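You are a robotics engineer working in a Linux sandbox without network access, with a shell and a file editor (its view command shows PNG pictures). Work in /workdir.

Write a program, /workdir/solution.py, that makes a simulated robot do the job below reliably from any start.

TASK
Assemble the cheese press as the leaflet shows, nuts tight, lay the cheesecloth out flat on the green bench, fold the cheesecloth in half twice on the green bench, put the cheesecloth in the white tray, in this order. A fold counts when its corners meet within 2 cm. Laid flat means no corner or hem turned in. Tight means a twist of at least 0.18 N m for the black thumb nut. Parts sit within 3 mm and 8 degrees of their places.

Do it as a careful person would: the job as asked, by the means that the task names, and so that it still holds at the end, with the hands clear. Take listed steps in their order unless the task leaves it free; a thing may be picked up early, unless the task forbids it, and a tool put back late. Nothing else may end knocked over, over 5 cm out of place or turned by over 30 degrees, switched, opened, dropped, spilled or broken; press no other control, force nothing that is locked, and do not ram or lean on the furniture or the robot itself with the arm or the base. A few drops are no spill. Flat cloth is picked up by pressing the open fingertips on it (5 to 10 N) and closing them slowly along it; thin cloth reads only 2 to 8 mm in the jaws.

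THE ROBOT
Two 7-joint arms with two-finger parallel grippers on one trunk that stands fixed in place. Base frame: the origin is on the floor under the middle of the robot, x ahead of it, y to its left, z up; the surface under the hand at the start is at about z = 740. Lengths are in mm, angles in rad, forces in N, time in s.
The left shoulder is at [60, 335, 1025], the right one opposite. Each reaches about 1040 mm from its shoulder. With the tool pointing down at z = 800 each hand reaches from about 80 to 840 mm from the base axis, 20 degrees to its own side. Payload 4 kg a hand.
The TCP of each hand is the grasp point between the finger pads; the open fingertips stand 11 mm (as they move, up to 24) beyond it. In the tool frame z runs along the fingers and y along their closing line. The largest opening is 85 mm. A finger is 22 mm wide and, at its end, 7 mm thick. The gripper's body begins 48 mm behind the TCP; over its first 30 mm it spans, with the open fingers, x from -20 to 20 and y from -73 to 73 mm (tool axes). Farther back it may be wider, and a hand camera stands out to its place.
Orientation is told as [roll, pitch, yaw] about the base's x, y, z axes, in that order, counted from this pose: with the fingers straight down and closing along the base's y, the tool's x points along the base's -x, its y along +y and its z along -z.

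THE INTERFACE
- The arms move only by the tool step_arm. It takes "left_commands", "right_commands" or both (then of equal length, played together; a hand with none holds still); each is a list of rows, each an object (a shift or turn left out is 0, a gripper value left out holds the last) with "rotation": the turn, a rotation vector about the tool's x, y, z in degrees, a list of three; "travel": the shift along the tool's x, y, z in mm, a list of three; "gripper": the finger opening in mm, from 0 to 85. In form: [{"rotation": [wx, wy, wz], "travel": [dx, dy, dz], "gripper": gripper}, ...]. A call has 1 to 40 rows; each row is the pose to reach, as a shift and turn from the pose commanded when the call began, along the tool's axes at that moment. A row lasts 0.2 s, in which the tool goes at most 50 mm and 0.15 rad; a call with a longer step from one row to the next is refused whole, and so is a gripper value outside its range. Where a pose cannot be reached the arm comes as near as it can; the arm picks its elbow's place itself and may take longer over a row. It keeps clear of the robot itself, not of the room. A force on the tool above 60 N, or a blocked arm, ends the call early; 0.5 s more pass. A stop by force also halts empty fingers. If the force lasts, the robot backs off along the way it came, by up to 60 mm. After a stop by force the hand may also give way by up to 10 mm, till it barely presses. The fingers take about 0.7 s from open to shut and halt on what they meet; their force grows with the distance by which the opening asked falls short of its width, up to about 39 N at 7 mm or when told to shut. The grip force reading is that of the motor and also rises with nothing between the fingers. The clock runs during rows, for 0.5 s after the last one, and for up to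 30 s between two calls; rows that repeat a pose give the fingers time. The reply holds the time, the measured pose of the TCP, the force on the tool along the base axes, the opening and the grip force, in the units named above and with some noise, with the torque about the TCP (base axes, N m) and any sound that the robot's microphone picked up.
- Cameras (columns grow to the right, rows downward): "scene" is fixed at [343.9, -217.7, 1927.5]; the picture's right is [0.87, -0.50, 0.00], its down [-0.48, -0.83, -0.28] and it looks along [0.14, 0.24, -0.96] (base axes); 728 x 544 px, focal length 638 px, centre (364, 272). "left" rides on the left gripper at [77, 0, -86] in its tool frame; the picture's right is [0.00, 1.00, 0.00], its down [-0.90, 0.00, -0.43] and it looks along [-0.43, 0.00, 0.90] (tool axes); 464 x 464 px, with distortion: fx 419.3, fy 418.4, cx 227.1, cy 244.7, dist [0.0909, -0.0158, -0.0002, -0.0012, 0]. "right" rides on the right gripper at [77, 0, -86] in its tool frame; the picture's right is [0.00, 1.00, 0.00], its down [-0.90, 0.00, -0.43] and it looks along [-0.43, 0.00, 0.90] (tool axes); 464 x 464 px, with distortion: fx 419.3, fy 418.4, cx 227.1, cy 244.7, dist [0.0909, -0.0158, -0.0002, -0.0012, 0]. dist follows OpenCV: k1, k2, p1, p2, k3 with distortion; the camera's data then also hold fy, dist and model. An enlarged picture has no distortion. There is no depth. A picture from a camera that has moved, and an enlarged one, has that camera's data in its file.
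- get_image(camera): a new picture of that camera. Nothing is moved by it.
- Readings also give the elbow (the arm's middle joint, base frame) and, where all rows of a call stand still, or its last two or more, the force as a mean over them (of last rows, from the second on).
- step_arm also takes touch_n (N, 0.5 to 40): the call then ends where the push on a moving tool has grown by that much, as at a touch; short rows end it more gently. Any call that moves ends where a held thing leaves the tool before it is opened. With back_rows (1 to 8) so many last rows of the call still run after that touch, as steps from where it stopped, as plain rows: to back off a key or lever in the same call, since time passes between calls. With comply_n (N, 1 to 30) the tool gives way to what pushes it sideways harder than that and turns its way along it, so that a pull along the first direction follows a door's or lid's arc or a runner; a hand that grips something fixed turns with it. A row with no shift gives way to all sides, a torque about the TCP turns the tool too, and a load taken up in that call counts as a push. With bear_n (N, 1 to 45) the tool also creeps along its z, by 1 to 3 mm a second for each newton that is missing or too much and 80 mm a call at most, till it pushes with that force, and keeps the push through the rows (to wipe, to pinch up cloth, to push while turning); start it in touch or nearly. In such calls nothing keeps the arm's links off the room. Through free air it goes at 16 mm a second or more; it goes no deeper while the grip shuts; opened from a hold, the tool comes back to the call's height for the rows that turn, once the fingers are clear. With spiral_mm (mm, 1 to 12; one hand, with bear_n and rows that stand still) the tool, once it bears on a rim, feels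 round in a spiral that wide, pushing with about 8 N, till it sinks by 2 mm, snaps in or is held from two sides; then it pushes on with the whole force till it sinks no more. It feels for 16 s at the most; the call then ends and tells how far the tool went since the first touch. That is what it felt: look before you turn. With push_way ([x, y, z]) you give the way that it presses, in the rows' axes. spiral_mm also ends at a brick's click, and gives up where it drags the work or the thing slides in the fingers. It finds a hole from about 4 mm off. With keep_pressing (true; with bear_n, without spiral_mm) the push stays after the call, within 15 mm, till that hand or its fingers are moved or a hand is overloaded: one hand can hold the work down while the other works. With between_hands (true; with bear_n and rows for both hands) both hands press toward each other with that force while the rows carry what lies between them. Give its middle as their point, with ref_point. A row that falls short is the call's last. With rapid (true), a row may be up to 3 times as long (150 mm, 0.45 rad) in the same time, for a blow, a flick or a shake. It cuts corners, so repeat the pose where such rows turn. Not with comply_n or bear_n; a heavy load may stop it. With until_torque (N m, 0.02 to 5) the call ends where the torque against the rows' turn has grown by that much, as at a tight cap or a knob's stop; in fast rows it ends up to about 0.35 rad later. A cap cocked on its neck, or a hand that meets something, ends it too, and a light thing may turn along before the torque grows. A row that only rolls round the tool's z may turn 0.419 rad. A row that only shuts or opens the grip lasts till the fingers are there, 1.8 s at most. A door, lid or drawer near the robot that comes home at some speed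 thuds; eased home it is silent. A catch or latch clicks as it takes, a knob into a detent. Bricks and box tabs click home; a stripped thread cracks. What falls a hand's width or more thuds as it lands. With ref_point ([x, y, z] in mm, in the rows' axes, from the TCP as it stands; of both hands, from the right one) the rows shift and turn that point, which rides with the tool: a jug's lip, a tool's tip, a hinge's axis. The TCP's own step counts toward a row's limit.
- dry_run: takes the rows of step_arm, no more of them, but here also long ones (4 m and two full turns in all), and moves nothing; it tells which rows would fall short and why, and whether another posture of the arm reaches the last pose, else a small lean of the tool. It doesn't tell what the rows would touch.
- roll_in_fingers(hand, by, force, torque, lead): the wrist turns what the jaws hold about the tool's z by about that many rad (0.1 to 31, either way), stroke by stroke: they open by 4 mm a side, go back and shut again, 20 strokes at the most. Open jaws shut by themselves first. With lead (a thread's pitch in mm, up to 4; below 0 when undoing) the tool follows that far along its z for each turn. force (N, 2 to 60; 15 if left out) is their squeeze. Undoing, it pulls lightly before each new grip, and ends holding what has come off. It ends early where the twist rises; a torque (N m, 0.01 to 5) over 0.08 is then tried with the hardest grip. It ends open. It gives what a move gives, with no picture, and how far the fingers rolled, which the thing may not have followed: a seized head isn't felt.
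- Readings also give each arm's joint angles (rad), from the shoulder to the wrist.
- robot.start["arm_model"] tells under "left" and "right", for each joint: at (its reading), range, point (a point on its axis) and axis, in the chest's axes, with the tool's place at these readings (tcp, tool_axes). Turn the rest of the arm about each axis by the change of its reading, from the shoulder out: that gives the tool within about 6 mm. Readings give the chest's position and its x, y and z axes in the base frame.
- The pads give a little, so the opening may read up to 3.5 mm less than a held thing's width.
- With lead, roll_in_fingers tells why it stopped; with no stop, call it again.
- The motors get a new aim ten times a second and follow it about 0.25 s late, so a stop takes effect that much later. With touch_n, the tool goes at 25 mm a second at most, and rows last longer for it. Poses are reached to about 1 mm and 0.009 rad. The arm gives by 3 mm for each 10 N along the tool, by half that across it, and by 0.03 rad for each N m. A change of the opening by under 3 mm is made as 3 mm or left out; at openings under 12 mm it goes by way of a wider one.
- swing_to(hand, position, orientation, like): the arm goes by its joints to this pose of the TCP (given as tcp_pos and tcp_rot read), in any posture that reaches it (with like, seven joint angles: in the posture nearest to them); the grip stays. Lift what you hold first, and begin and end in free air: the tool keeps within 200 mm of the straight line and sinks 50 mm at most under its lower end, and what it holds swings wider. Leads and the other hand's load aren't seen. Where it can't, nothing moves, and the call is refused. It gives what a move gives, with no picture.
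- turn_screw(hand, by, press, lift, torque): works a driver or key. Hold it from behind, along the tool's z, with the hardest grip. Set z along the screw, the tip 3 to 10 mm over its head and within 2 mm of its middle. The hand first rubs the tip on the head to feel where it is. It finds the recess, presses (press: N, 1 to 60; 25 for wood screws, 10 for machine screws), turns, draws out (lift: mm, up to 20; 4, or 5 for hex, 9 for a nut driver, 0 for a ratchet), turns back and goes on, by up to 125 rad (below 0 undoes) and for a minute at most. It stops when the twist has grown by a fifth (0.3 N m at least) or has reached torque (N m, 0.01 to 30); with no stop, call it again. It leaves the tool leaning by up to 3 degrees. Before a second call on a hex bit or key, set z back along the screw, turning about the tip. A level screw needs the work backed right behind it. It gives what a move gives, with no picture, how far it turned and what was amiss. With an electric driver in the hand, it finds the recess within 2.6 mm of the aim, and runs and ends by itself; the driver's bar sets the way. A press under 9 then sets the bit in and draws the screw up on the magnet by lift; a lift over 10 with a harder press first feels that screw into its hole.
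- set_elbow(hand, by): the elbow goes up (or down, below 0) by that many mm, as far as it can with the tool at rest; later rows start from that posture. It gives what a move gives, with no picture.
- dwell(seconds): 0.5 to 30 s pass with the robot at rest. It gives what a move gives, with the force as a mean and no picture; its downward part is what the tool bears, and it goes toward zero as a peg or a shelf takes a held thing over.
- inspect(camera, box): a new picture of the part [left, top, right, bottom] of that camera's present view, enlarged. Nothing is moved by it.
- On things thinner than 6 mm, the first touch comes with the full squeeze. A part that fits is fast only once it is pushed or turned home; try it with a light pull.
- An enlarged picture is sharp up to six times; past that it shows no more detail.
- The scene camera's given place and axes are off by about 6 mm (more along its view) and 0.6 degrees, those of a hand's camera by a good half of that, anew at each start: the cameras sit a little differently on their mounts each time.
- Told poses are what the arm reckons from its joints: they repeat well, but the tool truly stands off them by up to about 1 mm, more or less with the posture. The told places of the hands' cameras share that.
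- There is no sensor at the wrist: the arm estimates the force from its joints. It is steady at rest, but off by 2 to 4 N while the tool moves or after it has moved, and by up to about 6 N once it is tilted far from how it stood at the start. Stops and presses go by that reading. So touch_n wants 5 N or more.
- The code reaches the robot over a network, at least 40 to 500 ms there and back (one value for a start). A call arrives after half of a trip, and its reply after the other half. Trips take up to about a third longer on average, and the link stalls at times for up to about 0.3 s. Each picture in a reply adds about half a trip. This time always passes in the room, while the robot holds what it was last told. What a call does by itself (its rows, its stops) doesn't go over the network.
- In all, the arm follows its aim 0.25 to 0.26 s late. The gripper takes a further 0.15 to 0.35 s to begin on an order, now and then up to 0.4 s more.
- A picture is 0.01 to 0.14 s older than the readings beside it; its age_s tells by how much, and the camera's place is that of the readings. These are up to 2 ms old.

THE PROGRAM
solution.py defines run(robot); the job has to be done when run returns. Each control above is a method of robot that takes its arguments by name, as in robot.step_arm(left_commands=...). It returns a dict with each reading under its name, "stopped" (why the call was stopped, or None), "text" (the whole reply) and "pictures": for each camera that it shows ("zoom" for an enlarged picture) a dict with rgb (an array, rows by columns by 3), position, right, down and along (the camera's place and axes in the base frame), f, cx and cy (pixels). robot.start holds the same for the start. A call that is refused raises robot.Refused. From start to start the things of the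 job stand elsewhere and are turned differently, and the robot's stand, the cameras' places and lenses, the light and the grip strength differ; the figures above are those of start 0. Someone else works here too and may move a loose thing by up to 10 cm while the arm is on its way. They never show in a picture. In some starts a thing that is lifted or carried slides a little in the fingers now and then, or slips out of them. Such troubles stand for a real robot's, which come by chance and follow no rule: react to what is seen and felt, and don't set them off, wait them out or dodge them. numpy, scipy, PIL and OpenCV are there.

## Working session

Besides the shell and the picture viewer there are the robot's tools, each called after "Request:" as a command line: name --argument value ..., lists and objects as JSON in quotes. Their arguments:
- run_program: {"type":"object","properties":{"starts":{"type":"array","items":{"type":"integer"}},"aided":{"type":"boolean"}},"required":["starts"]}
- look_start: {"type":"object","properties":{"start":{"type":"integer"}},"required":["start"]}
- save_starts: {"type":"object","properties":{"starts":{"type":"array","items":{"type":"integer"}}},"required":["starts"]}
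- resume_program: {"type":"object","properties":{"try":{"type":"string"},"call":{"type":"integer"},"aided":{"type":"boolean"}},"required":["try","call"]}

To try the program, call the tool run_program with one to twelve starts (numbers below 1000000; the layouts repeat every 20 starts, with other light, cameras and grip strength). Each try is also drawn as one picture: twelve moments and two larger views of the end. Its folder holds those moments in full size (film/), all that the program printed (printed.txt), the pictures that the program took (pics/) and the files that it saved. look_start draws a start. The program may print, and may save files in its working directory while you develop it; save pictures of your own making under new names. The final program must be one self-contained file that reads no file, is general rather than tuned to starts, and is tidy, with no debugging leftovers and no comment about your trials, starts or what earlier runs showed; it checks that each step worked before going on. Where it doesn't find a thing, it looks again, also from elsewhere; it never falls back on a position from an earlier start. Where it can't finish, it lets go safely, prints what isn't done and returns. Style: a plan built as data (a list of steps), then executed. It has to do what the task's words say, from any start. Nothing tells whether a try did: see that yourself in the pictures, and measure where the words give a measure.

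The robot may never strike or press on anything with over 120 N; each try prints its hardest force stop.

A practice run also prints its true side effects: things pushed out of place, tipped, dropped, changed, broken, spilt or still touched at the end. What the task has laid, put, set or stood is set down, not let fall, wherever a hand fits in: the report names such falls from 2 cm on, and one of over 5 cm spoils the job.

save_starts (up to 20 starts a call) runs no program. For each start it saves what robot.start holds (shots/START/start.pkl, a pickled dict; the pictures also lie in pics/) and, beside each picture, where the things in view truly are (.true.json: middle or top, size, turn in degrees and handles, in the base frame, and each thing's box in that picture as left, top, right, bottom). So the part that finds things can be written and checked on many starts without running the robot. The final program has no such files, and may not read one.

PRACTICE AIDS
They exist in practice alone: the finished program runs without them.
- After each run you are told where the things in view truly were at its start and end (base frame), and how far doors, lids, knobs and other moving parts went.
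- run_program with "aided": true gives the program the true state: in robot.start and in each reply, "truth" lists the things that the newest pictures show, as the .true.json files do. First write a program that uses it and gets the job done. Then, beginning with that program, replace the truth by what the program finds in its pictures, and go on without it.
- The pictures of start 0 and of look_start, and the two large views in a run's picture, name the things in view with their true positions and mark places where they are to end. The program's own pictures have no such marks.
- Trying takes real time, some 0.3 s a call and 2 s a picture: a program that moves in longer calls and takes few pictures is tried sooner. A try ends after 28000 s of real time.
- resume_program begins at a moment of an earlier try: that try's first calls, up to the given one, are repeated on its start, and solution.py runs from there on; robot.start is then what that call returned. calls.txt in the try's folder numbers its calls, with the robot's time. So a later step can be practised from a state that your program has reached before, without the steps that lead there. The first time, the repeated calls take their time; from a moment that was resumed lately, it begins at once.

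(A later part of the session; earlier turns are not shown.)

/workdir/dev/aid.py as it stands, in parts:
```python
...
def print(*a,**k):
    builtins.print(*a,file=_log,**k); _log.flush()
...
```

```bash
cd /workdir; cat dev/35_job.py; cat dev/20_vision.py; cat dev/30_parts.py; cat dev/main_p6.py; cat dev/mock.py; cat dev/build.sh; cat dev/grid.py; cat dev/cs2.sh
```

```text
# ---------------------------------------------------------------- what the robot knows

GRID = 5.0
GROUND = np.stack(np.meshgrid(np.arange(200, 900, GRID), np.arange(-400, 600, GRID), BENCH, indexing="ij"), -1)[:, :, 0]


class Job:
    """The arms, the cameras and what has been found so far."""

    def __init__(self, robot):
        self.arms = Arms(robot)
        self.scene = View(self.arms.call("get_image", camera="scene")["pictures"]["scene"])
        self.mounts = {camera: np.zeros(6) for camera in ("scene", *HANDS)}
        self.landmarks = []
        self.overview = None
        self.base = None
        self.fitted = []
        self.loose_nuts = []
        self.carried = None
        self.wound = {-ROD_X: 0.0, ROD_X: 0.0}

    def look(self, hand):
        picture = self.arms.call("get_image", camera=hand)["pictures"][hand]
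        return View(picture, self.mounts[hand], [(fingers(self.arms.gap(hand)), self.arms.tool(hand))])

    def zoom(self, centre, half_x, half_y):
        """An enlarged scene picture of this part of the bench."""
        corners = [at_height(centre, BENCH + 20) + vec(a * half_x, b * half_y, 0) for a in (-1, 1) for b in (-1, 1)]
        pixels = self.scene.pixels(np.array(corners))
        box = np.clip([*pixels.min(0), *pixels.max(0)], 0, [*self.scene.size] * 2)
        reply = self.arms.call("inspect", camera="scene", box=[int(value) for value in box])
        return View(reply["pictures"]["zoom"], self.mounts["scene"])

    def survey(self):
        """Parks the arms and takes a picture of the whole bench."""
        self.arms.park()
        self.overview = View(self.arms.call("get_image", camera="scene")["pictures"]["scene"], self.mounts["scene"])
        return self.overview

    def add_landmark(self, seen, true):
        """Corrects the scene camera by a point that it showed at seen and a hand's camera at true."""
        self.scene.remount(self.mounts["scene"])
        self.landmarks.append((self.scene.pixels(seen), true))
        pixels, points = (np.array(part) for part in zip(*self.landmarks))

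        def misses(mount):
            self.scene.remount(mount)
            return np.r_[(self.scene.pixels(points) - pixels).ravel() / 0.7, mount / (2 * MOUNT_DOUBT)]

        self.mounts["scene"] = least_squares(misses, np.zeros(6), x_scale=MOUNT_DOUBT, loss="soft_l1").x
        self.scene.remount(self.mounts["scene"])

    def room(self, also_free=None):
        """For each place of GROUND, how far it is from all but bare bench; below zero where it is covered."""
        pixels = self.overview.pixels(GROUND)
        tints = sample(self.overview.bench_tints(2.0), pixels)
        bare = (tints[..., 0] < 0.17) & (np.abs(tints[..., 1] + 0.02) < 0.1)
        if also_free is not None:
            bare |= sample(also_free, pixels) > 0
        bare = np.pad(cleaned(bare & self.overview.shows(pixels)), 1)
        return GRID * (ndimage.distance_transform_edt(bare) - ndimage.distance_transform_edt(1 - bare))[1:-1, 1:-1]

    def free_spot(self, footprint):
        """A level frame on bare bench in the left hand's easy reach, with room for these (x, radius) discs."""
        room = self.room()
        distance = np.linalg.norm((GROUND - shoulder("left"))[..., :2], axis=-1)
        awkward = 0.5 * np.maximum(np.abs(distance - 470) - 170, 0) + 0.01 * distance
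        for rod in rods_of(self.base):
            awkward += np.maximum(125 - np.linalg.norm(GROUND - rod, axis=-1), 0)
        choices = []
        for yaw in np.arange(12) * PI / 12:
            spare = np.min([ndimage.shift(room, -along(yaw)[:2] * x / GRID, order=0) - radius for x, radius in footprint], axis=0)
            rating = np.minimum(spare, 20) - awkward
            choices.append((rating.max(), GROUND.reshape(-1, 3)[rating.argmax()], yaw))
        _, place, yaw = max(choices, key=lambda choice: choice[0])
        return Frame(place, about_z(yaw))


# ---------------------------------------------------------------- pictures

MOUNT_DOUBT = vec(3.0, 3.0, 4.0, 0.007, 0.007, 0.007)


class View:
    """A picture with its camera, whose axes are right, down and along. Blockers are shapes in the way."""

    def __init__(self, picture, mount=np.zeros(6), blockers=()):
        self.rgb = np.asarray(picture["rgb"])[..., :3]
        self.smooth = cv2.GaussianBlur(self.rgb.astype(np.float32), (0, 0), 0.7)
        self.blockers = list(blockers)
        axes = np.column_stack([picture["right"], picture["down"], picture["along"]])
        self.told = Frame(vec(*picture["position"]), Rotation.from_matrix(axes).as_matrix())
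        self.focal = vec(picture["f"], picture.get("fy", picture["f"]))
        self.centre = vec(picture["cx"], picture["cy"])
        self.dist = np.resize(np.asarray(picture.get("dist", np.zeros(5)), float), 5)
        self.size = vec(self.rgb.shape[1], self.rgb.shape[0])
        self.camera = self.told
        self.remount(mount)

    def remount(self, mount):
        """Sets how far the camera sits off its told place: a shift and a turn, in its own axes."""
        self.camera = self.told @ Frame(mount[:3], turned(mount[3:]))

    def distorted(self, xy):
        k1, k2, p1, p2, k3 = self.dist
        x, y = xy[..., 0], xy[..., 1]
        r2 = np.minimum(x * x + y * y, 2.0)
        gain = 1 + r2 * (k1 + r2 * (k2 + r2 * k3))
        return np.stack([x * gain + 2 * p1 * x * y + p2 * (r2 + 2 * x * x),
                         y * gain + p1 * (r2 + 2 * y * y) + 2 * p2 * x * y], -1)

    def pixels(self, points):
        local = self.camera.local(points)
        return self.distorted(local[..., :2] / np.maximum(local[..., 2:], 1.0)) * self.focal + self.centre

    def rays(self, pixels):
        seen = (np.asarray(pixels, float) - self.centre) / self.focal
        xy = seen.copy()
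        for _ in range(5):
            xy += seen - self.distorted(xy)
        return np.concatenate([xy, np.ones_like(xy[..., :1])], -1) @ self.camera.R.T

    def on_level(self, pixels, z):
        rays = self.rays(pixels)
        return self.camera.p + rays * (z - self.camera.p[2]) / rays[..., 2:]

    def shows(self, pixels, margin=2):
        return np.all((pixels >= margin) & (pixels <= self.size - 1 - margin), axis=-1)

    def tints(self, blur=1.0):
        """Redness, blueness and brightness as logarithms, so that a colour cast is a plain offset."""
        red, green, blue = cv2.split(np.log(cv2.GaussianBlur(self.rgb.astype(np.float32), (0, 0), blur) + 4))
        return cv2.merge([red - green, blue - green, green])

    def bench_tints(self, blur=1.0):
        """The tints less those of the bench, which is the least red of what the picture shows."""
        tints = self.tints(blur)
        return tints - np.median(tints[tints[..., 0] < np.percentile(tints[..., 0], 15)], axis=0)


def sample(image, pixels):
    """The image's values at these pixels, which may be an array of any shape."""
    flat = np.asarray(pixels, np.float32).reshape(-1, 2)
    padded = np.resize(flat, (-(-len(flat) // 256), 256, 2))
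    values = cv2.remap(image, padded, None, cv2.INTER_LINEAR, borderMode=cv2.BORDER_REPLICATE)
    return values.reshape(-1, *image.shape[2:])[:len(flat)].reshape(*np.shape(pixels)[:-1], *image.shape[2:])


def cleaned(mask, size=3):
    disc = cv2.getStructuringElement(cv2.MORPH_ELLIPSE, (size, size))
    return cv2.morphologyEx(cv2.morphologyEx(mask.astype(np.uint8), cv2.MORPH_OPEN, disc), cv2.MORPH_CLOSE, disc)


def contours_of(mask):
    found = cv2.findContours(mask.astype(np.uint8), cv2.RETR_EXTERNAL, cv2.CHAIN_APPROX_NONE)[0]
    return [c[:, 0].astype(float) for c in sorted(found, key=cv2.contourArea, reverse=True)]


def bench_area(tints, margin):
    """A mask of the bench with all that lies on it, widened by margin pixels."""
    green = cleaned((tints[..., 0] < 0.09) & (np.abs(tints[..., 1]) < 0.08), 5)
    outlines = [c for c in contours_of(green) if len(c) > 40]
    if not outlines:
        return np.ones_like(green)
    hull = cv2.convexHull(np.concatenate(outlines).astype(np.int32))
    area = cv2.fillConvexPoly(np.zeros_like(green), hull, 1)
    return cv2.polylines(area, [hull], True, 1, max(1, int(2 * margin)))


# ---------------------------------------------------------------- the things of the job

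def ring(radius, z):
    return np.array([along(i * PI / 6) * radius + UP * z for i in range(12)])


ROD_X = 72.0
ROD_TOP = 140.0
RODS = [body for x in (-ROD_X, ROD_X) for body in (Round(3.9, 24.2, ROD_TOP, x), Round(6.9, 24.1, 24.2, x))]
BAR_HOLES = [Round(4.85, 0.2, 17.9, x) for x in (-ROD_X, ROD_X)]

BASE = Kind("base", Shape([Block((-99.6, -59.5, 3.2), (99.6, 59.5, 22.7)), Round(38.1, 22.7, 26.8), *RODS], face=22.7),
            rest=BENCH, spread=118, patch=ring(50, 23), tint=(0.39, -0.16), period=PI)
HOOP = Kind("hoop", Shape([Round(43.1, 0.8, 51.6)], [Round(38.9, 0.8, 51.6)], face=51.6),
            rest=BENCH + 9, spread=45, patch=ring(41, 52), tint=(0.14, 0.18), tilt=0.2)
FOLLOWER = Kind("follower", Shape([Round(37.5, 0.2, 13.2), Round(15.9, 13.2, 70.0)], face=13.2, spacing=3.0),
                rest=BENCH + 9, spread=45, patch=ring(27, 13), tint=(0.42, -0.18), tilt=0.2)
BAR = Kind("bar", Shape([Block((-92.1, -15.1, 0.2), (92.1, 15.1, 17.9))], BAR_HOLES, face=17.9),
           rest=BENCH + 13, spread=95, patch=segment(vec(-60, 0, 18), vec(60, 0, 18), 10)[0], tint=(0.47, 0.03),
           tilt=0.65, period=PI)
NUT = Kind("nut", Shape([Round(15.9, 5.6, 16.4)], [Round(4.05, 5.6, 16.4)], face=16.4, spacing=2.5),
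           rest=BENCH + 7, spread=18, patch=ring(10, 16), tint=(0.23, 0.14), tilt=0.7)
TRAY = Kind("tray", Shape([Block((-120, -120, 0), (120, 120, 30))], [Block((-117, -117, 4), (117, 117, 30))], face=30, spacing=8.0),
            rest=BENCH, spread=170, patch=ring(118, 30), tint=(0.17, 0.11), period=PI / 2)

traced('turn_nut',lambda r,j,*a: f"{j.arms.joints('left')}"); traced('steady_base',lambda r,j: f"{j.arms.tool('right').p} {j.arms.force('right')}"); traced('bring_in_reach'); traced('recover')
PLAN=[Step("find base",find_base),Step("reach",bring_in_reach),Step("hoop",install,(HOOP_PART,)),Step("follower",install,(FOLLOWER_PART,)),Step("bar",install,(BAR_PART,)),
 Step("nut 1",install,(NUT_PART,-ROD_X)),Step("nut 2",install,(NUT_PART,ROD_X)),Step("tighten",tighten_nuts)]
def run(robot):
    job=Job(robot)
    for st in PLAN[:-1]:
        print('=====',st.name,job.arms.ncall)
        if not attempt(job,st): print('GAVE UP'); break
    job.survey()
    if 'truth' in job.arms.reading: print(job.arms.reading['truth'])
import pickle,json,glob,sys,os,runpy,copy,numpy as np
from scipy.spatial.transform import Rotation as Rt
FD=np.diag([-1.,1,-1])
class Robot:
    class Refused(Exception): pass
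    def __init__(s,n):
        s.start=pickle.load(open(f'/workdir/shots/{n}/start.pkl','rb'))
        T=json.load(open(sorted(glob.glob(f'/workdir/shots/{n}/pics/*scene*.true.json'))[0])); s.start['truth']=T if isinstance(T,list) else T['things']
        s.r={k:v for k,v in s.start.items() if k!='pictures'}; s.r['text']=''; s.r['stopped']=None; s.n=0
    def rep(s,**p): s.n+=1; return {**copy.deepcopy({k:v for k,v in s.r.items() if k!='arm_model'}),'pictures':p}
    def step_arm(s,**k):
        for h in('left','right'):
            R=k.get(h+'_commands')
            if not R: continue
            assert len(R)<=40
            p=np.array(s.r[h+'_tcp_pos']); M=Rt.from_euler('xyz',s.r[h+'_tcp_rot']).as_matrix()@FD; lt=np.zeros(3); lr=Rt.identity()
            for r in R:
                t=np.array(r['travel']); q=Rt.from_rotvec(np.radians(r['rotation']))
                if np.linalg.norm(t-lt)>50.01 or (q*lr.inv()).magnitude()>.4191 or np.linalg.norm((q*lr.inv()).as_rotvec()[:2])>.1501: print('LONG ROW',h,t-lt,(q*lr.inv()).magnitude())
                lt,lr=t,q
                if 'gripper' in r: assert 0<=r['gripper']<=85; s.r[h+'_finger_gap']=max(3,r['gripper'])
            s.r[h+'_tcp_pos']=(p+M@lt).tolist(); s.r[h+'_tcp_rot']=Rt.from_matrix(M@lr.as_matrix()@FD).as_euler('xyz').tolist(); s.j(h)
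        return s.rep()
    def j(s,h):
        sd=1 if h=='left' else -1; p=s.r[h+'_tcp_pos']; y=s.r[h+'_tcp_rot'][2]-np.pi-np.arctan2(p[1]-335*sd,p[0]-60)
        s.r[h+'_joint angles']=[0,.5,0,1.4,0,1.3,-sd*((y+np.pi)%(2*np.pi)-np.pi)]
    def swing_to(s,hand,position,orientation,like=None):
        s.r[hand+'_tcp_pos']=position; s.r[hand+'_tcp_rot']=orientation; s.j(hand); return s.rep()
    def get_image(s,camera): return s.rep(**{camera:s.start['pictures'][camera]})
    def inspect(s,camera,box): return s.rep(zoom=s.start['pictures'][camera])
    def __getattr__(s,n): return lambda **k:s.rep()
for a in sys.argv[1:]:
    d=f'/tmp/mock_start{a}'; os.system(f'rm -rf {d}; mkdir {d}'); os.chdir(d); R=Robot(2)
    runpy.run_path('/workdir/solution.py')['run'](R)
    L=open('log.txt').read().strip().split('\n') if os.path.exists('log.txt') else ['']
    print(a,'calls',R.n,L[-1][:100])
#!/bin/bash
# usage: build.sh [dev mains...]  -> solution.py
cd /workdir
cat dev/[1-9][0-9]_*.py "$@" > solution.py && python3 -m py_compile solution.py
import sys,glob,os,numpy as np,cv2
from PIL import Image
runs,pats,w=sys.argv[1].split(','),sys.argv[2].split(','),int(sys.argv[3]) if len(sys.argv)>3 else 220
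only=sys.argv[4].split(',') if len(sys.argv)>4 else None
rows=[]
for run in runs:
  for d in sorted(glob.glob(f'/workdir/runs/{run}_start*'),key=lambda d:int(d.split('start')[1].split('_')[0])):
    if only and d.split('start')[1] not in only: continue
    fs=sorted(f for p in pats for f in glob.glob(f'{d}/{p}'))
    ims=[cv2.resize(np.array(Image.open(f).convert('RGB')),(w,w),interpolation=cv2.INTER_AREA) for f in fs]
    if ims: cv2.putText(ims[0],d.split('start')[1],(3,18),0,.6,(255,0,255),2); rows.append(ims)
n=max(map(len,rows)); per=max(1,int(os.environ.get('PER',n)))
rows=[r[i:i+per] for r in rows for i in range(0,len(r),per)]; n=min(n,per)
Image.fromarray(np.vstack([np.hstack(r+[np.zeros((w,w,3),np.uint8)]*(n-len(r))) for r in rows])).save('/workdir/v/a.png')
#!/bin/bash
for d in $(ls -d /workdir/runs/$1* | sort -V); do echo "## $(basename $d) $(grep -v '   cloth' $d/log.txt | awk '/^F1|^TROUBLE/{f=1} f||!/^ g /' | grep -v 'stops so far[^|]*$\|^ *q ' | cut -c1-${2:-110} | tr '\n' ';' | sed 's/  */ /g; s/, /,/g') $(grep -A12 Traceback $d/printed.txt | tail -4)"; done
```

```bash
cd /workdir; cat dev/40_press.py
```

```text
# ---------------------------------------------------------------- the press: finding things

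@dataclass(eq=False)
class Part:
    """A part of the press and how it is handled. Heights are counted from its underside.

    The fingers close on width, aside from its axis, with their tips at the height tips. In the base's frame
    it meets its guide at the height mouth and ends at the height seat. It may hang askew in the hand by slack.
    """
    kind: Kind
    width: float
    aside: float
    tips: float
    mouth: float
    seat: float
    slack: float
    footprint: tuple

    @property
    def opening(self):
        return self.width + 20


HOOP_PART = Part(HOOP, width=4.3, aside=41, tips=29, mouth=29, seat=23, slack=0.06, footprint=((0, 55),))
FOLLOWER_PART = Part(FOLLOWER, width=32, aside=0, tips=45, mouth=75, seat=29, slack=0.06, footprint=((0, 50),))
BAR_PART = Part(BAR, width=30, aside=0, tips=2, mouth=ROD_TOP, seat=99, slack=0.11,
                footprint=((-80, 25), (-45, 25), (0, 42), (45, 25), (80, 25)))
NUT_PART = Part(NUT, width=32, aside=0, tips=5, mouth=ROD_TOP, seat=124, slack=0.12, footprint=((0, 42),))
NUT_RUN = 36.0
NUT_PITCH = 1.25
NUT_TORQUE = 0.35
PRESS_AREA = vec(520, 200, BENCH), 420


def over(point, height, yaw=None):
    """The left hand's pose above a point."""
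    yaw = easy_yaw("left", point) if yaw is None else yaw
    return within_reach("left", Pose(at_height(point, height), yaw))


def look_from(job, pose, **options):
    job.arms.travel("left", pose, **options)
    return job.look("left")


def with_press(job, view):
    """Tells the view which parts already stand on the base."""
    view.blockers += [(part.kind.shape, job.base @ Frame(vec(x, 0, part.seat))) for part, x in job.fitted]
    return view


def sight_base(job, view, slack=1.0):
    """Corrects the base's place by this picture. Returns whether it shows the base there."""
    frame = fit([view], BASE.shape, job.base, vec(slack, slack, 0.1, 1e-4, 1e-4, slack / 120), (4 + 3 * slack, 5, 4, 3, 2, 2))
    choices = [(frame, agreement([view], BASE.shape, frame) + 0.05)]
    if choices[0][1] < 0.55:
        choices.append(find_nearby(view, BASE, job.base, 25))
    frame, rating = max(choices, key=lambda choice: choice[1])
    if rating > 0.5:
        job.base = Frame(at_height(frame.p, BENCH), about_z(frame.yaw))
    return rating > 0.5


def find_base(job):
    """Finds the base from afar and then from above. The first time, this also calibrates the cameras."""
    for seen in find_from_afar(job.survey(), BASE, *PRESS_AREA)[:2]:
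        centre = easy_yaw("left", seen.p)
        view = look_from(job, over(seen.p + along(centre) * -20, 965))
        view.blockers += [(part.kind.shape, seen @ Frame(vec(x, 0, part.seat))) for part, x in job.fitted]
        frame, rating = find_nearby(view, BASE, seen, 45)
        if rating < 0.35:
            continue
        if job.base is None:
            views = [view] + [look_from(job, over(frame.p - along(yaw) * 20, height, yaw), height=945)
                              for yaw, height in ((centre + 2.1, 945), (centre - 2.1, 965))]
            frame = fit(views, BASE.shape, frame, vec(8, 8, 0.3, 1e-3, 1e-3, 0.1), (14, 10, 6, 4, 3, 2, 2), job.mounts["left"])
            if agreement(views, BASE.shape, frame) < 0.55:
                job.mounts["left"][:] = 0
                continue
            for x in (-ROD_X, ROD_X):
                job.add_landmark(seen.place(vec(x, 0, 23)), frame.place(vec(x, 0, 23)))
        elif wrap(frame.yaw - job.base.yaw) ** 2 > (PI / 2) ** 2:
            frame = frame @ Frame(np.zeros(3), about_z(PI))
        job.base = frame
        return
    raise Trouble("the base was not found")


def inspect_press(job, x=0.0):
    """A picture of the press from above the place x, with the base's place checked."""
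    for _ in range(2):
        spot = job.base.place(vec(x, 0, 0))
        yaw = nearest_yaw(job.base.yaw + PI / 2, easy_yaw("left", spot), PI)
        view = with_press(job, look_from(job, over(spot + along(yaw) * -15, 960, yaw), height=950))
        if sight_base(job, view, slack=3.0):
            return view
        find_base(job)
    raise Trouble("the base cannot be made out")


def rods_of(base):
    return [base.place(vec(x, 0, 0)) for x in (-ROD_X, ROD_X)]


def bring_in_reach(job):
    """Slides the bare base, held by its round boss, till the left hand can stand upright over both rods."""
    def range_of(base):
        return max(norm((rod - shoulder("left"))[:2]) for rod in rods_of(base))

    if range_of(job.base) < 688:
        return
    arms = job.arms
    away = at_height(job.base.p - shoulder("left"), 0)
    shift = unit(away) * min(0.0, 666 - norm(away))
    for turn in np.linspace(0, wrap(heading(away) + PI / 2 - job.base.yaw, PI), 13):
        if range_of(Frame(job.base.p + shift, about_z(job.base.yaw + turn))) < 676:
            break
    yaw = nearest_yaw(job.base.yaw + PI / 4, easy_yaw("left", job.base.p) - turn / 2, PI / 2)
    grasp = within_reach("left", Pose(job.base.p + UP * (23 + fingertip(85)), yaw))
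    arms.travel("left", within_reach("left", grasp.shifted(UP * 130)), grip=85)
    arms.move("left", grasp.shifted(UP * 15), speed=100)
    arms.lower("left", grasp.p[2] - 3)
    arms.move("left", arms.aim["left"].shifted(UP * (fingertip(76) - fingertip(85) + 0.7)), grip=85)
    arms.grip("left", 0)
    if arms.gap("left") > 70:
        arms.move("left", Pose(arms.aim["left"].p + shift, yaw + turn, grasp.lean), speed=40)
    arms.grip("left", 85)
    arms.move("left", within_reach("left", arms.aim["left"].shifted(UP * 140)), speed=120)
    find_base(job)
    if range_of(job.base) > 692:
        raise Trouble("the base is still out of reach")


def elbow_room(job, pose, opening):
    """The least distance of the hand from the base's rods, and of its fingers from the loose nuts."""
    def flat(points):
        return pose.frame.local(np.array([at_height(point, pose.p[2]) for point in points]).reshape(-1, 3))[:, :2]

    hand = [((77, 0), 34), ((0, 0), 48), ((0, 48), 30), ((0, -48), 30)]
    room = [norm(rod - centre) - radius for rod in flat(rods_of(job.base)) for centre, radius in hand]
    nuts = [nut for nut in flat([nut.p for nut in job.loose_nuts]) if norm(nut) > 22]
    return min(room + [norm(nut - (0, side * (opening / 2 + 4))) - 24 for nut in nuts for side in (-1, 1)])


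def grasp_for(job, part, frame):
    """The pose in which the left hand takes a part that lies at frame."""
    axis, easy, lean = frame.R[:, 2], easy_yaw("left", frame.p), np.zeros(3)
    if part.kind.period:
        choices = [(frame.yaw + turn, shift) for turn in (0, PI) for shift in (0, -30, 30)]
        lean = swing(UP, axis) * 0.4 * (frame.tilt > part.slack)
    elif frame.tilt > part.slack:
        choices = [(heading(axis) + turn, 0) for turn in (0, PI)]
    else:
        choices = [(easy + turn * PI / 6, 0) for turn in range(-4, 5)]
    rated = []
    for yaw, shift in choices:
        pinched = frame.place(vec(shift, 0, part.tips + 6)) + along(yaw + PI / 2) * part.aside
        pose = Pose(pinched + turned(lean) @ UP * (fingertip(part.width) - 6), nearest_yaw(yaw, easy), lean)
        twist = abs(pose.yaw - easy)
        rated.append((min(elbow_room(job, pose, part.opening), 6) - twist - 0.2 * abs(shift) - 100 * (twist > 2.6), pose))
    return within_reach("left", max(rated, key=lambda item: item[0])[1])


def home_in(job, part, guess):
    """Follows a part with the hand's camera till the hand stands over its grasp. Returns its frame, or None."""
    frame, last = guess, None
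    for looks in range(4):
        grasp = grasp_for(job, part, frame)
        if looks and norm((grasp.p - last.p)[:2]) < 8 and abs(grasp.yaw - last.yaw) < 0.25:
            return frame
        if looks == 3:
            return None
        height = grasp.p[2] + 45 + part.kind.spread
        view = look_from(job, over(grasp.p - along(grasp.yaw) * 0.2 * part.kind.spread, height, grasp.yaw),
                         height=height if looks else TRAVEL_Z, grip=85)
        frame, rating = find_nearby(view, part.kind, frame, 30)
        if rating < 0.5:
            return None
        last = grasp


def find_part(job, part):
    """Finds a loose part and leaves the left hand above it."""
    def loose(kind):
        found = find_from_afar(job.overview, kind, *PRESS_AREA)
        taken = [job.scene.pixels(job.base.place(vec(x, 0, other.seat + other.kind.shape.face))) for other, x in job.fitted]
        return [frame for frame in found
                if all(norm(job.scene.pixels(frame.place(UP * kind.shape.face)) - pixel) > 9 for pixel in taken)]

    job.survey()
    job.loose_nuts = loose(NUT)[:2]
    for seen in loose(part.kind)[:4]:
        frame = home_in(job, part, seen)
        if frame is not None:
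            top = UP * part.kind.shape.face
            if frame.tilt < part.slack and norm((frame.p - seen.p)[:2]) < 12:
                job.add_landmark(job.scene.on_level(job.scene.pixels(seen.place(top)), frame.place(top)[2]), frame.place(top))
            return frame
    raise Trouble(f"no loose {part.kind.name} was found")


# ---------------------------------------------------------------- the press: putting parts in place

def take(job, part, frame):
    """Picks the part up, and notes where it sits in the tool's frame."""
    arms = job.arms
    grasp = grasp_for(job, part, frame)
    arms.move("left", grasp.shifted(UP * 45), grasp.shifted(UP * 30), grip=part.opening)
    short = arms.lower("left", grasp.p[2])
    if short > 9:
        raise Trouble(f"something is in the way of the fingers at the {part.kind.name}")
    if short > 1.5:
        arms.move("left", arms.aim["left"].shifted(UP * 2))
    arms.grip("left", 0)
    if not part.width - 3.5 < arms.gap("left") < part.width + 7:
        raise Trouble(f"the fingers missed the {part.kind.name}")
    job.carried = part, arms.tool("left").inverse() @ frame
    if arms.move("left", arms.aim["left"].shifted(UP * 30), speed=80) or arms.gap("left") < part.width - 3.5:
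        raise Trouble(f"the {part.kind.name} slipped")


def let_go(job, part):
    job.arms.grip("left", part.opening)
    job.carried = None
    job.arms.move("left", within_reach("left", job.arms.aim["left"].shifted(UP * 45)), speed=120)


def pose_for(held, target):
    """The left hand's pose that brings the part, held so, to target."""
    return Pose.of(target @ held.inverse(), easy_yaw("left", target.p))


def upright(held):
    """The frame of a round part, turned about its own axis so that its x lies along the tool's."""
    axis = held.R[:, 2]
    ahead = unit(vec(-1, 0, 0) + axis * axis[0])
    return Frame(held.p, np.column_stack([ahead, np.cross(axis, ahead), axis]))


def set_down(job):
    """Stands the carried part on a free spot of the bench. Returns about where it is then."""
    part, held = job.carried
    spot = job.free_spot(part.footprint)
    yaw = nearest_yaw(spot.yaw, easy_yaw("left", spot.p), PI)
    held = upright(held)
    level = pose_for(held, Frame(spot.p, about_z(yaw)))
    pose = Pose(level.p, yaw, level.lean * min(1.0, 0.2 / max(norm(level.lean), 0.2)))
    pose = within_reach("left", pose.shifted(spot.p - (pose.frame @ held).p))
    job.arms.travel("left", pose.shifted(UP * 22))
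    job.arms.lower("left", pose.p[2] - 4, touch=6)
    let_go(job, part)
    return Frame(spot.p, about_z(yaw))


def fetch(job, part, frame=None):
    """Gets the part square into the hand. One that lies tilted or awkwardly is first stood on the bench."""
    for _ in range(3):
        frame = frame or find_part(job, part)
        take(job, part, frame)
        if job.carried[1].tilt < part.slack:
            return
        frame = home_in(job, part, set_down(job))
    raise Trouble(f"the {part.kind.name} does not lie level")


def sight_held(job, view):
    """Measures how the carried part sits in the hand now."""
    part, held = job.carried
    tool = job.arms.tool("left")
    tilt = 0.015 if part is NUT_PART else 0.05
    doubt = vec(2, 2, 1.5, tilt, tilt, 0.02 if part.kind.period else 1e-3)
    frames = [fit([view], part.kind.shape, tool @ Frame(held.p + vec(x, 0, z), held.R), doubt, (12, 9, 6, 4, 3, 2, 2))
              for x, z in ((0, 0), (3, 0), (-3, 0), (0, 4))]
    ratings = [agreement([view], part.kind.shape, frame) - 0.005 * norm(tool.local(frame.p) - held.p) for frame in frames]
    frame = frames[int(np.argmax(ratings))]
    job.carried = part, upright(tool.inverse() @ frame)
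    view.blockers.append((part.kind.shape, frame))
    if max(ratings) < 0.35 or job.carried[1].tilt > 2 * part.slack:
        raise Trouble(f"the {part.kind.name} has shifted in the fingers")


def insert(job, part, x):
    """Lowers the carried part onto its seat at the place x along the base, and lets go."""
    arms = job.arms

    def pose_at(height):
        place = job.base.place(vec(x, 0, height))
        yaw = nearest_yaw(job.base.yaw + (PI / 2 if part is NUT_PART else 0), easy_yaw("left", place), PI)
        return pose_for(upright(job.carried[1]), Frame(place, about_z(yaw)))

    for attempt in range(2):
        view = look_from(job, within_reach("left", pose_at(part.mouth + 25)), height=pose_at(ROD_TOP + 25).p[2])
        sight_held(job, view)
        if sight_base(job, with_press(job, view)):
            break
        if attempt:
            raise Trouble("the base cannot be made out")
        find_base(job)
    arms.settle("left", pose_at(part.mouth + 5))
    floor, speed = pose_at(part.seat).p[2] - 4, 10 if part is NUT_PART else 25
    short = arms.lower("left", floor, speed=speed)
    if short > 7.5:
        arms.play({"left": [arms.aim["left"]] * 2}, bear_n=10, spiral_mm=3)
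        short = arms.lower("left", floor, touch=9, speed=speed)
    if part is NUT_PART:
        sight_held(job, job.look("left"))
        short = (arms.tool("left") @ job.carried[1]).p[2] - (BENCH + part.seat - 4)
    if short > 14:
        arms.move("left", pose_at(part.mouth + 10), speed=60)
        raise Trouble(f"the {part.kind.name} does not go in")
    job.fitted.append((part, x))
    let_go(job, part)


def check_seat(job, part, x):
    """Looks at the part's seat. Returns the part's frame if it lies askew there, and whether it sits right."""
    view = inspect_press(job, x)
    view.blockers.pop(1 + job.fitted.index((part, x)))
    seat, shape = job.base @ Frame(vec(x, 0, part.seat)), part.kind.shape
    doubt = vec(1.5, 1.5, 2, 0.01, 0.01, 0.01 if part.kind.period else 1e-3)
    if part is NUT_PART:
        frames = [fit([view], shape, Frame(seat.p + UP * rise), doubt) for rise in (-7, 0, 7)]
        return None, max(agreement([view], shape, frame) for frame in frames) > 0.5
    level = fit([view], shape, seat, doubt)
    frame, rating = find_nearby(view, part.kind, seat, 25)
    if agreement([view], shape, level) > max(0.45, rating - 0.06):
        frame = level
    elif rating < 0.57:
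        return None, False
    off = seat.local(frame.p)
    return frame, norm(off[:2]) < 2.7 and abs(off[2]) < 3.5 and frame.tilt < 0.06


def install(job, part, x=0.0):
    """Puts a part on the press and checks that it sits there. One left askew on its seat is put in anew."""
    frame = None
    for _ in range(3):
        if (part, x) not in job.fitted:
            fetch(job, part, frame)
            insert(job, part, x)
        frame, seated = check_seat(job, part, x)
        if seated:
            return
        job.fitted.remove((part, x))
    raise Trouble(f"the {part.kind.name} does not sit right")


# ---------------------------------------------------------------- the press: the nuts

def steady_base(job):
    """Holds the base down with the right hand's fingertips, so that it cannot turn with a nut."""
    arms = job.arms
    inspect_press(job)
    corners = [job.base.place(vec(x, y, 23)) for x in (-84, 84) for y in (-46, 46)]
    spot = min(corners, key=lambda corner: norm(corner - shoulder("right")))
    back = unit(at_height(shoulder("right") - spot, 0))
    pose = Pose(spot + back * 15.6 + UP * 21.6, easy_yaw("right", spot), 1.05 * np.cross(UP, back))
    arms.move("left", within_reach("left", arms.aim["left"].at(1010)))
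    arms.travel("right", pose.shifted(back * 70 + UP * 70), grip=0)
    arms.move("right", pose.shifted(UP * 12), pose.shifted(UP * 3), speed=100)
    arms.press_down({"right": [arms.aim["right"]] * 6}, 25, keep_pressing=True)
    if norm(arms.tool("right").p - pose.p) > 9:
        raise Trouble("the right hand did not come to rest on the base")


def release_base(job):
    arms = job.arms
    arms.resync("right")
    lifted = arms.aim["right"].shifted(UP * 12)
    arms.move("right", lifted, lifted.shifted(UP * 20 - 90 * lifted.frame.R[:, 2]), speed=100)


def turn_nut(job, x):
    """Screws a nut some way down its rod. Returns whether it has come tight on the bar."""
    arms = job.arms
    sunk = min(job.wound[x], NUT_RUN) * NUT_PITCH / (2 * PI)
    grasp = job.base.place(vec(x, 0, NUT_PART.seat - sunk + NUT_PART.tips + fingertip(NUT_PART.width)))
    arms.travel("left", Pose(grasp + UP * 35, easy_yaw("left", grasp)), height=940, grip=NUT_PART.opening - 8)
    arms.settle("left", Pose(grasp, easy_yaw("left", grasp)))
    reply = arms.call("roll_in_fingers", hand="left", by=float(np.clip(NUT_RUN - job.wound[x], 5, 15)),
                      torque=NUT_TORQUE, lead=NUT_PITCH)
    arms.resync("left")
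    let_go(job, NUT_PART)
    if "nothing" in (reply["stopped"] or ""):
        raise Trouble("the fingers missed the nut")
    job.wound[x] += reply["fingers rolled"]
    return "torque asked for" in (reply["stopped"] or "") and job.wound[x] > NUT_RUN - 12


def tighten_nuts(job):
    """Screws the two nuts down by turns, so that the bar stays level, till both are tight."""
    steady_base(job)
    tight = [False]
    for x in (-ROD_X, ROD_X) * 8:
        tight.append(turn_nut(job, x))
        if all(tight[-2:]):
            release_base(job)
            if not all(check_seat(job, NUT_PART, x)[1] for x in job.wound):
                raise Trouble("a nut is not on its rod")
            return
    raise Trouble("the nuts do not come tight")
```

```bash
cd /workdir; awk '/^def fold_over/,/^def [a-eg-z]/' runs/046_start173/solution.py; awk '/^def transfer/,0' runs/047_start213/solution.py | head -80; cat dev/main_r3.py dev/main_r4.py
```

```text
def fold_over(job,s,far,short=34,height=13,op=44,outside=5,dwell=0,crease=False):
    C,X,Y=axes(s); near=[h for h in HANDS if h!=far][0]; k=int(SIDE[far]); o=s.frame.yaw-k*PI/2
    a,b=((C[0],C[3]),(C[1],C[2]))[::k]
    N,to=({far:Nip(e[0]-X*20,o,k,.2),near:Nip(e[1]+X*16,o,k,-.28)} for e in (a,b))
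    held=scoop(job,N,op,8,outside)
    ends={h:n.moved(short) for h,n in to.items()}
    D=np.mean([norm(ends[h].point-held[h].point) for h in held])
    st=lambda sh,z: posed({h:held[h].toward(ends[h],sh) for h in held},0,z)
    carry(job,st(.04,18),st(.42,.42*D),st(.58,.42*D),st(.88,height+.12*D),speed=110); check_holding(job)
    carry(job,st(1,height),speed=60,rest=1)
    open_along(job,{h:-along(n.out) for h,n in to.items()},56); lift_off(job); zs(job,'c',near); print(' z0',I(truecorners()[:,2]-740))
    pat(job,to,[(40,12),(14,11),(6,7)])
    if dwell: job.arms.call('dwell',seconds=dwell)
    lift_off(job); zs(job,'c',near)
    if crease:
        pat(job,{h:n.moved(148) for h,n in to.items()},[(0,20),(0,10),(0,5)],8); job.arms.call('dwell',seconds=max(dwell,1)); lift_off(job)
def transfer(job,s,tray,op=50,outside=5,force=9,tip=.07,taut=0,ins=(20,20),spl=(.28,.2)):
def transfer(job,s,tray,how,spine=None,t=1.8):
    g=job.arms; C,X,Y=axes(s); o=s.frame.yaw; ty=wrap(tray.yaw,PI/2); T=along(ty); depth=45
    if how in('E2','P2'): N={'left':Nip(C[1]-Y*32,o,-1,-.31),'right':Nip(C[0]+Y*18,o,-1,.25)}
    else: o-=PI/2; N={'right':Nip(C[0]-X*20,o,1,.22),'left':Nip(C[3]+X*24,o,1,-.3)}
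    if how=='P2': held={h:n.moved(-38) for h,n in N.items()}; pinch(job,held,48,25)
    elif how=='R1': held=scoop(job,spine,28,7,21,1.5); depth=20
    else: held=scoop(job,N,50,9,5,t)
    zs(job,'t','left')
    mid=np.mean([n.point for n in held.values()],0); way=1 if how in('E2','P2') else -1; turn=wrap(ty-o+(way<0)*PI)
    def st(m,turn,z): return {h:Nip(at_height(m,z)+about_z(turn)@(n.point-mid),o+turn,n.camera,n.splay).pose(h) for h,n in held.items()}
    carry(job,st(mid,0,775),speed=80)
    carry(job,st(mid-along(o)*60,0,925),speed=110); check_holding(job,held); state2(job,'h',s,'left')
    carry(job,st(mid-along(o)*60,turn/2,935),st(tray.p-T*85,turn,935),speed=130,rest=2); check_holding(job,held)
    carry(job,st(tray.p-T*85,turn,925-depth),st(tray.p+T*(50-depth),turn,785),st(tray.p+T*(87-depth),turn,754),speed=100,rest=1)
    open_along(job,dict.fromkeys(held,T),40); lift_off(job,held,70)
def run(robot):
    job=Job(robot); g=job.arms; n=startno(); v=VAR[n]
    print('V',v)
    tray=cheat_calibrate(job)
    try:
        s=see_cloth(job); lane,sp=find_lane(job,160,175,157,vec(480,0,0))
        spread_side(job,s,lane); s=see_cloth(job); C,X,Y=axes(s)
        stretch_pair(job,C[1]+(-X-Y)*14,C[3]+(X+Y)*8)
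        s=see_cloth(job); flatrep('s1')
        strip,sp=find_lane(job,85,100,172,vec(420,0,0))
        fold_h(job,s,strip)
        s=see_cloth(job); K=truecorners(); print('F1',I(s.size),'miss',I((K[0]-K[3])@s.frame.R),I((K[1]-K[2])@s.frame.R))
        spine=fold_mid(job,s,*v[:3],upright=v[3]=='R1')
        s=report(job,'F2')
        transfer(job,s,tray,v[3],spine); report(job,'TRAY')
    except Trouble as t:
        print('TROUBLE',t); g.move_both({h:[g.aim[h]]*3 for h in HANDS},grip=40); job.survey()
VAR=dict(zip((213,233,253,74,94,89,109),[(13,8,48,'R1'),(13,20,48,'E1'),(13,35,48,'R1'),(26,20,48,'E2'),(7,20,48,'E1'),(13,20,80,'E2'),(26,8,48,'P2')]))
def run(robot):
    job=Job(robot); g=job.arms; n=startno()
    job.survey(); g.robot.start['truth']=LAST[0]['truth']; tray=cheat_calibrate(job)
    try:
        s=report(job,'F2')
        transfer(job,s,tray,50,5,9,.06,0,(38,18) if n==50 else (18,38),(.31,.25)); report(job,'TRAY')
    except Trouble as t:
        print('TROUBLE',t); g.move_both({h:[g.aim[h]]*3 for h in HANDS},grip=40); job.survey()
def zoomed(job,tag,cam='right'):
    r=job.arms.call('inspect',camera=cam,box=[100,150,356,350]); _k[0]+=1; Image.fromarray(r['pictures']['zoom']['rgb']).save(f's{_k[0]:02d}_{tag}.png')
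def spose(h,n,op,outside,g,rho):
    c=n.moved(outside-op+g/2,11*abs(math.sin(n.splay))+(g/2+7)*math.sin(rho)); P=c.pose(h,-rho)
    return P.shifted(P.frame.R[:,2]*(TIP-fingertip(g)))
def study(job,h,n,op,outside,force,rho,film=True):
    g=job.arms; P=lambda gap: spose(h,n,op,outside,gap,rho(gap))
    come_over(job,{h:P(op)},op)
    g.move(h,*[P(op).shifted(UP*z) for z in(40,8,4,1)],grip=op)
    g.play({h:[g.aim[h]]*4},bear_n=force,keep_pressing=True); zoomed(job,'a')
    last=op
    for gap in [*np.arange(op-9,13,-9),0]:
        a=g.aim[h]; d=lambda q: Pose(a.p+P(q).p-P(last).p,P(q).yaw,P(q).lean)
        gs=[(last+gap)/2,gap,gap] if gap else [0,0,0,0]
        g.play({h:[d(q) for q in gs]},gs,bear_n=force,keep_pressing=True); last=gap
        T=g.tool(h); tip=T.place(vec(0,0,fingertip(g.gap(h)))); o=along(n.out)
        print(' gap',g.gap(h),'z',round(tip[2]-740,1),'roll',round(float(-T.R[:,2]@o),3),'F',g.force(h),'T',g.reading[h+'_ft_torque']); zoomed(job,'a')
def run(robot):
    job=Job(robot); g=job.arms; v=variant()
    job.survey(); g.robot.start['truth']=LAST[0]['truth']; tray=cheat_calibrate(job)
    s=report(job,'F2'); C,X,Y=axes(s); o=s.frame.yaw
    spl,rho=[(.25,lambda g:.06),(.25,lambda g:1.8/(max(g,14)+7)),(0,lambda g:1.8/(max(g,14)+7))][v]
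    print('V',v)
    study(job,'right',Nip(C[0]+Y*38,o,-1,spl),50,5,9,rho)
    g.move('right',g.aim['right'].shifted(UP*25),speed=60); zoomed(job,'a')
```

```bash
cd /workdir; for r in 046 047 048 050 051 052; do for d in runs/${r}_start*; do echo "$(basename $d) $(grep -h '^s0\|^s1\|^F1' $d/log.txt | tr '\n' ' ' | sed 's/, /,/g') g:$(awk '/^s1/{f=1} f&&/^ g /{printf "%s/%s ",$2,$3; n++; if(n==2) exit}' $d/log.txt)"; done; done; grep -h "fold_h(" dev/main_c*.py | sort | uniq -c; python3 - <<'E'
import json,glob
for n in range(20):
    f=sorted(glob.glob(f'/workdir/shots/{n}/pics/*scene*.true.json'))[0]; T=json.load(open(f)); T=T if isinstance(T,list) else T['things']
    t=[t for t in T if 'tray' in t['name']][0]; print(n,[round(x) for x in t.get('centre',t.get('top'))[:2]],round(t['yaw']),end='; ')
E
```

```text
046_start113 s0 w 309 K2 [-313,152,0] K3 [-310,-122,0] s1 w 315 K2 [-319,146,0] K3 [-296,-156,0] F1 [153,318] miss [-8,-13,-14] [-1,-2,0]  g:2.0/2.0 2.0/2.0 
046_start133 s0 w 307 K2 [-312,155,0] K3 [-310,-126,0] s1 w 316 K2 [-320,146,0] K3 [-312,-140,0] F1 [155,324] miss [5,-14,-2] [-9,-31,1]  g:4.4/2.0 1.6/2.0 
046_start153  g:
046_start173 s0 w 309 K2 [-313,151,0] K3 [-309,-137,1] s1 w 315 K2 [-320,143,0] K3 [-311,-167,0] F1 [152,319] miss [5,-10,-1] [0,-10,1]  g:2.9/3.5 1.9/1.9 
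046_start193 s0 w 309 K2 [-295,154,0] K3 [-309,-122,0] s1 w 316 K2 [-313,141,1] K3 [-297,-154,0] F1 [164,321] miss [40,-14,-10] [14,-12,-1]  g:1.5/2.2 1.5/1.9 
046_start73 s0 w 309 K2 [-314,152,0] K3 [-310,-136,0] s1 w 314 K2 [-320,145,0] K3 [-312,-167,0] F1 [157,317] miss [0,1,-1] [1,4,0]  g:4.5/4.5 2.0/2.0 
046_start93 s0 w 309 K2 [-313,150,0] K3 [-309,-133,0] s1 w 315 K2 [-319,145,0] K3 [-313,-167,0] F1 [154,316] miss [1,-2,-1] [1,-1,0]  g:2.3/4.8 2.3/2.1 
047_start109 s0 w 310 K2 [-313,150,0] K3 [-308,-135,0] s1 w 315 K2 [-319,145,0] K3 [-312,-167,0] F1 [149,275] miss [7,-3,0] [37,7,1]  g:4.1/1.9 1.5/1.9 
047_start213 s0 w 308 K2 [-313,156,0] K3 [-311,-137,1] s1 w 315 K2 [-320,147,0] K3 [-314,-166,0] F1 [157,317] miss [2,0,-2] [1,3,-1]  g:1.6/2.5 1.6/1.9 
047_start233 s0 w 309 K2 [-314,147,0] K3 [-310,-138,1] s1 w 315 K2 [-320,144,0] K3 [-313,-167,0] F1 [158,317] miss [1,-1,-2] [1,4,0]  g:2.0/2.0 2.0/2.0 
047_start253 s0 w 309 K2 [-313,150,0] K3 [-307,-128,0] s1 w 316 K2 [-320,147,0] K3 [-313,-167,0] F1 [156,315] miss [3,0,-2] [1,3,-1]  g:1.9/1.9 1.9/1.9 
047_start74 s0 w 311 K2 [-314,147,0] K3 [-310,-129,0] s1 w 316 K2 [-318,140,0] K3 [-310,-142,0] F1 [156,316] miss [-2,-1,-2] [6,5,0]  g:1.6/1.6 1.6/1.6 
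047_start89 s0 w 309 K2 [-314,148,1] K3 [-311,-137,1] s1 w 315 K2 [-319,143,0] K3 [-313,-168,0] F1 [156,319] miss [4,-8,-2] [-19,-4,1]  g:4.5/2.1 2.1/2.1 
047_start94 s0 w 311 K2 [-314,150,0] K3 [-310,-126,0] s1 w 315 K2 [-319,141,0] K3 [-310,-140,0] F1 [156,315] miss [2,1,-3] [12,3,0]  g:5.1/1.9 1.9/1.9 
048_start173 s0 w 308 K2 [-314,147,0] K3 [-308,-130,0] s1 w 314 K2 [-319,143,0] K3 [-311,-168,0] F1 [156,315] miss [-1,1,-1] [1,3,0]  g:1.9/4.0 1.9/1.9 
048_start213 s0 w 308 K2 [-313,155,1] K3 [-310,-133,0] s1 w 315 K2 [-321,147,0] K3 [-314,-164,0] F1 [157,317] miss [3,-2,-2] [0,3,-1]  g:1.9/1.9 1.9/1.9 
048_start233 s0 w 308 K2 [-313,152,0] K3 [-310,-133,1] s1 w 314 K2 [-319,147,0] K3 [-314,-164,0] F1 [157,316] miss [2,1,-2] [1,7,0]  g:2.0/2.0 2.0/2.0 
048_start253 s0 w 310 K2 [-313,152,0] K3 [-308,-128,0] s1 w 315 K2 [-320,148,0] K3 [-314,-165,0] F1 [152,322] miss [6,-12,-1] [-2,-9,1]  g:1.9/1.9 1.9/1.9 
048_start74 s0 w 311 K2 [-315,148,0] K3 [-310,-138,0] s1 w 316 K2 [-320,141,0] K3 [-311,-170,0] F1 [154,316] miss [7,-4,-2] [-2,0,-1]  g:2.0/2.0 2.0/2.0 
048_start76 s0 w 309 K2 [-314,149,0] K3 [-310,-134,1] s1 w 315 K2 [-320,146,0] K3 [-313,-167,0] F1 [156,314] miss [1,0,-1] [2,-2,0]  g:2.1/4.7 2.1/2.1 
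048_start94 s0 w 309 K2 [-316,144,0] K3 [-309,-135,0] s1 w 315 K2 [-317,139,0] K3 [-310,-172,1] F1 [157,316] miss [2,4,-2] [2,6,0]  g:4.5/1.9 1.9/1.9 
050_start173 s0 w 307 K2 [-313,153,0] K3 [-307,-123,0] s1 w 315 K2 [-319,149,0] K3 [-314,-163,0] F1 [154,319] miss [1,-8,-1] [20,-8,1]  g:4.8/1.9 1.6/1.9 
050_start213 s0 w 308 K2 [-314,155,0] K3 [-311,-139,1] s1 w 314 K2 [-321,146,0] K3 [-314,-166,0] F1 [157,316] miss [4,0,-2] [1,5,-1]  g:1.9/1.9 1.6/1.9 
050_start233 s0 w 310 K2 [-314,155,0] K3 [-308,-125,0] s1 w 316 K2 [-320,148,0] K3 [-313,-140,0] F1 [157,316] miss [1,-1,-3] [2,6,0]  g:1.6/2.0 1.6/2.0 
050_start253 s0 w 309 K2 [-313,150,0] K3 [-309,-129,1] s1 w 315 K2 [-319,150,0] K3 [-313,-165,0] F1 [156,318] miss [0,-2,-1] [-1,-2,0]  g:1.9/1.9 1.9/1.9 
050_start74 s0 w 309 K2 [-315,148,0] K3 [-311,-137,0] s1 w 316 K2 [-319,144,0] K3 [-312,-167,0] F1 [159,318] miss [68,-21,1] [-1,-18,1]  g:1.6/2.0 1.6/2.0 
050_start76 s0 w 310 K2 [-314,154,0] K3 [-311,-138,1] s1 w 316 K2 [-320,145,0] K3 [-312,-170,0] F1 [158,316] miss [1,3,-1] [1,5,-1]  g:2.1/2.1 2.1/2.1 
050_start94 s0 w 310 K2 [-315,148,0] K3 [-309,-127,0] s1 w 312 K2 [-318,142,0] K3 [-311,-158,1] F1 [157,317] miss [-1,1,-2] [1,5,0]  g:1.9/1.9 1.9/1.9 
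051_start173 s0 w 308 K2 [-311,149,1] K3 [-308,-125,0] s1 w 315 K2 [-319,147,0] K3 [-312,-166,0] F1 [154,324] miss [6,-17,-2] [-10,-15,1]  g:4.8/4.0 1.6/1.9 
051_start213 s0 w 308 K2 [-313,155,0] K3 [-311,-130,1] s1 w 314 K2 [-319,149,0] K3 [-315,-161,0] F1 [156,316] miss [4,-3,-1] [-1,3,-1]  g:1.9/3.1 1.9/1.9 
051_start233 s0 w 309 K2 [-312,155,0] K3 [-307,-124,0] s1 w 316 K2 [-319,151,0] K3 [-295,-152,0] F1 [155,316] miss [-8,-8,-13] [7,4,0]  g:1.6/2.0 1.6/2.0 
051_start253 s0 w 308 K2 [-313,152,0] K3 [-307,-124,0] s1 w 315 K2 [-320,150,0] K3 [-313,-162,0] F1 [155,317] miss [2,-3,-1] [0,0,-1]  g:1.9/1.9 1.9/1.9 
051_start74 s0 w 310 K2 [-314,145,0] K3 [-310,-134,0] s1 w 317 K2 [-319,141,0] K3 [-311,-167,0] F1 [156,316] miss [-1,2,0] [2,6,0]  g:1.6/4.0 1.6/2.0 
051_start76 s0 w 310 K2 [-313,152,0] K3 [-307,-130,0] s1 w 315 K2 [-318,144,0] K3 [-312,-169,0] F1 [158,317] miss [-1,4,-1] [0,4,0]  g:4.7/2.1 2.1/2.1 
051_start94 s0 w 311 K2 [-315,149,0] K3 [-308,-127,0] s1 w 315 K2 [-319,145,0] K3 [-313,-169,1] F1 [157,317] miss [3,0,-4] [-1,3,-1]  g:1.9/1.9 1.9/1.9 
052_start193 s0 w 309 K2 [-302,148,0] K3 [-308,-122,0] s1 w 316 K2 [-313,141,1] K3 [-296,-152,0] F1 [156,316] miss [2,-6,-13] [-4,4,-1]  g:1.5/1.9 1.5/1.5 
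052_start213 s0 w 310 K2 [-312,157,0] K3 [-308,-122,0] s1 w 315 K2 [-320,149,0] K3 [-296,-154,0] F1 [153,325] miss [-3,-20,-15] [4,-11,1]  g:4.0/3.1 1.6/1.9 
052_start233 s0 w 309 K2 [-313,153,0] K3 [-309,-125,1] s1 w 314 K2 [-319,147,0] K3 [-313,-163,0] F1 [155,316] miss [1,1,0] [23,-3,0]  g:5.2/2.0 1.6/2.0 
052_start253 s0 w 308 K2 [-313,153,0] K3 [-308,-124,0] s1 w 316 K2 [-320,145,0] K3 [-296,-153,0] F1 [152,321] miss [1,-15,-10] [0,-9,1]  g:2.4/1.9 1.9/1.9 
052_start74 s0 w 311 K2 [-315,144,0] K3 [-310,-137,1] s1 w 316 K2 [-320,142,0] K3 [-311,-169,0] F1 [156,317] miss [0,-2,-1] [9,0,-1]  g:4.9/1.6 1.6/1.6 
052_start76 s0 w 308 K2 [-312,154,0] K3 [-309,-124,16] s1 w 314 K2 [-317,138,0] K3 [-306,-171,0] F1 [158,316] miss [-3,3,0] [2,6,0]  g:5.2/2.1 2.1/2.1 
052_start94 s0 w 307 K2 [-314,155,0] K3 [-309,-130,0] s1 w 315 K2 [-319,142,0] K3 [-312,-170,0] F1 [157,317] miss [0,1,-3] [1,6,-1]  g:3.5/1.9 1.9/1.9 
      5         fold_h(job,s,strip)
0 [678, -311] -81; 1 [523, -358] -74; 2 [566, -282] -106; 3 [585, -265] -82; 4 [564, -308] -107; 5 [532, -245] -118; 6 [576, -262] -93; 7 [479, -266] -94; 8 [673, -318] -78; 9 [625, -311] -99; 10 [453, -253] -83; 11 [538, -322] -98; 12 [598, -360] -71; 13 [595, -349] -102; 14 [527, -323] -87; 15 [527, -281] -94; 16 [455, -320] -83; 17 [472, -388] -89; 18 [518, -263] -105; 19 [576, -362] -113; 
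```

```bash
cd /workdir; ls runs/052_start213 | head -40; python3 dev/grid.py 052 's0[1-4]*' 330 213,74,253; sed -n 1,12p runs/052_start213/log.txt | cut -c1-200
```

```text
calls.txt
film
film.png
log.txt
pics
printed.txt
s01_z.png
s02_s.png
s03_z.png
s04_z.png
s05_z.png
s06_far.png
s07_far.png
s08_far.png
s09_mid.png
s10_held.png
s11_hang.png
s12_off.png
s13_z.png
s14_t.png
s15_h.png
s16_laid.png
s17_z.png
solution.py
V (30, 48, 3, 40)
 g 1.9 2.8
 g 1.6 1.6
s0 w 310 K2 [-312, 157, 0] K3 [-308, -122, 0]
s1 w 315 K2 [-320, 149, 0] K3 [-296, -154, 0]
 g 4.0 3.1
 g 1.6 1.9
 g 1.6 1.9
F1 [153, 325] miss [-3, -20, -15] [4, -11, 1]
 g 4.3
  far x [-40, -55, -50, -42] y [-162, 148, 152, -143] z [1, 2, 1, 15]
  far x [-23, -45, -40, -24] y [-163, 142, 146, -144] z [1, 2, 1, 15]
```

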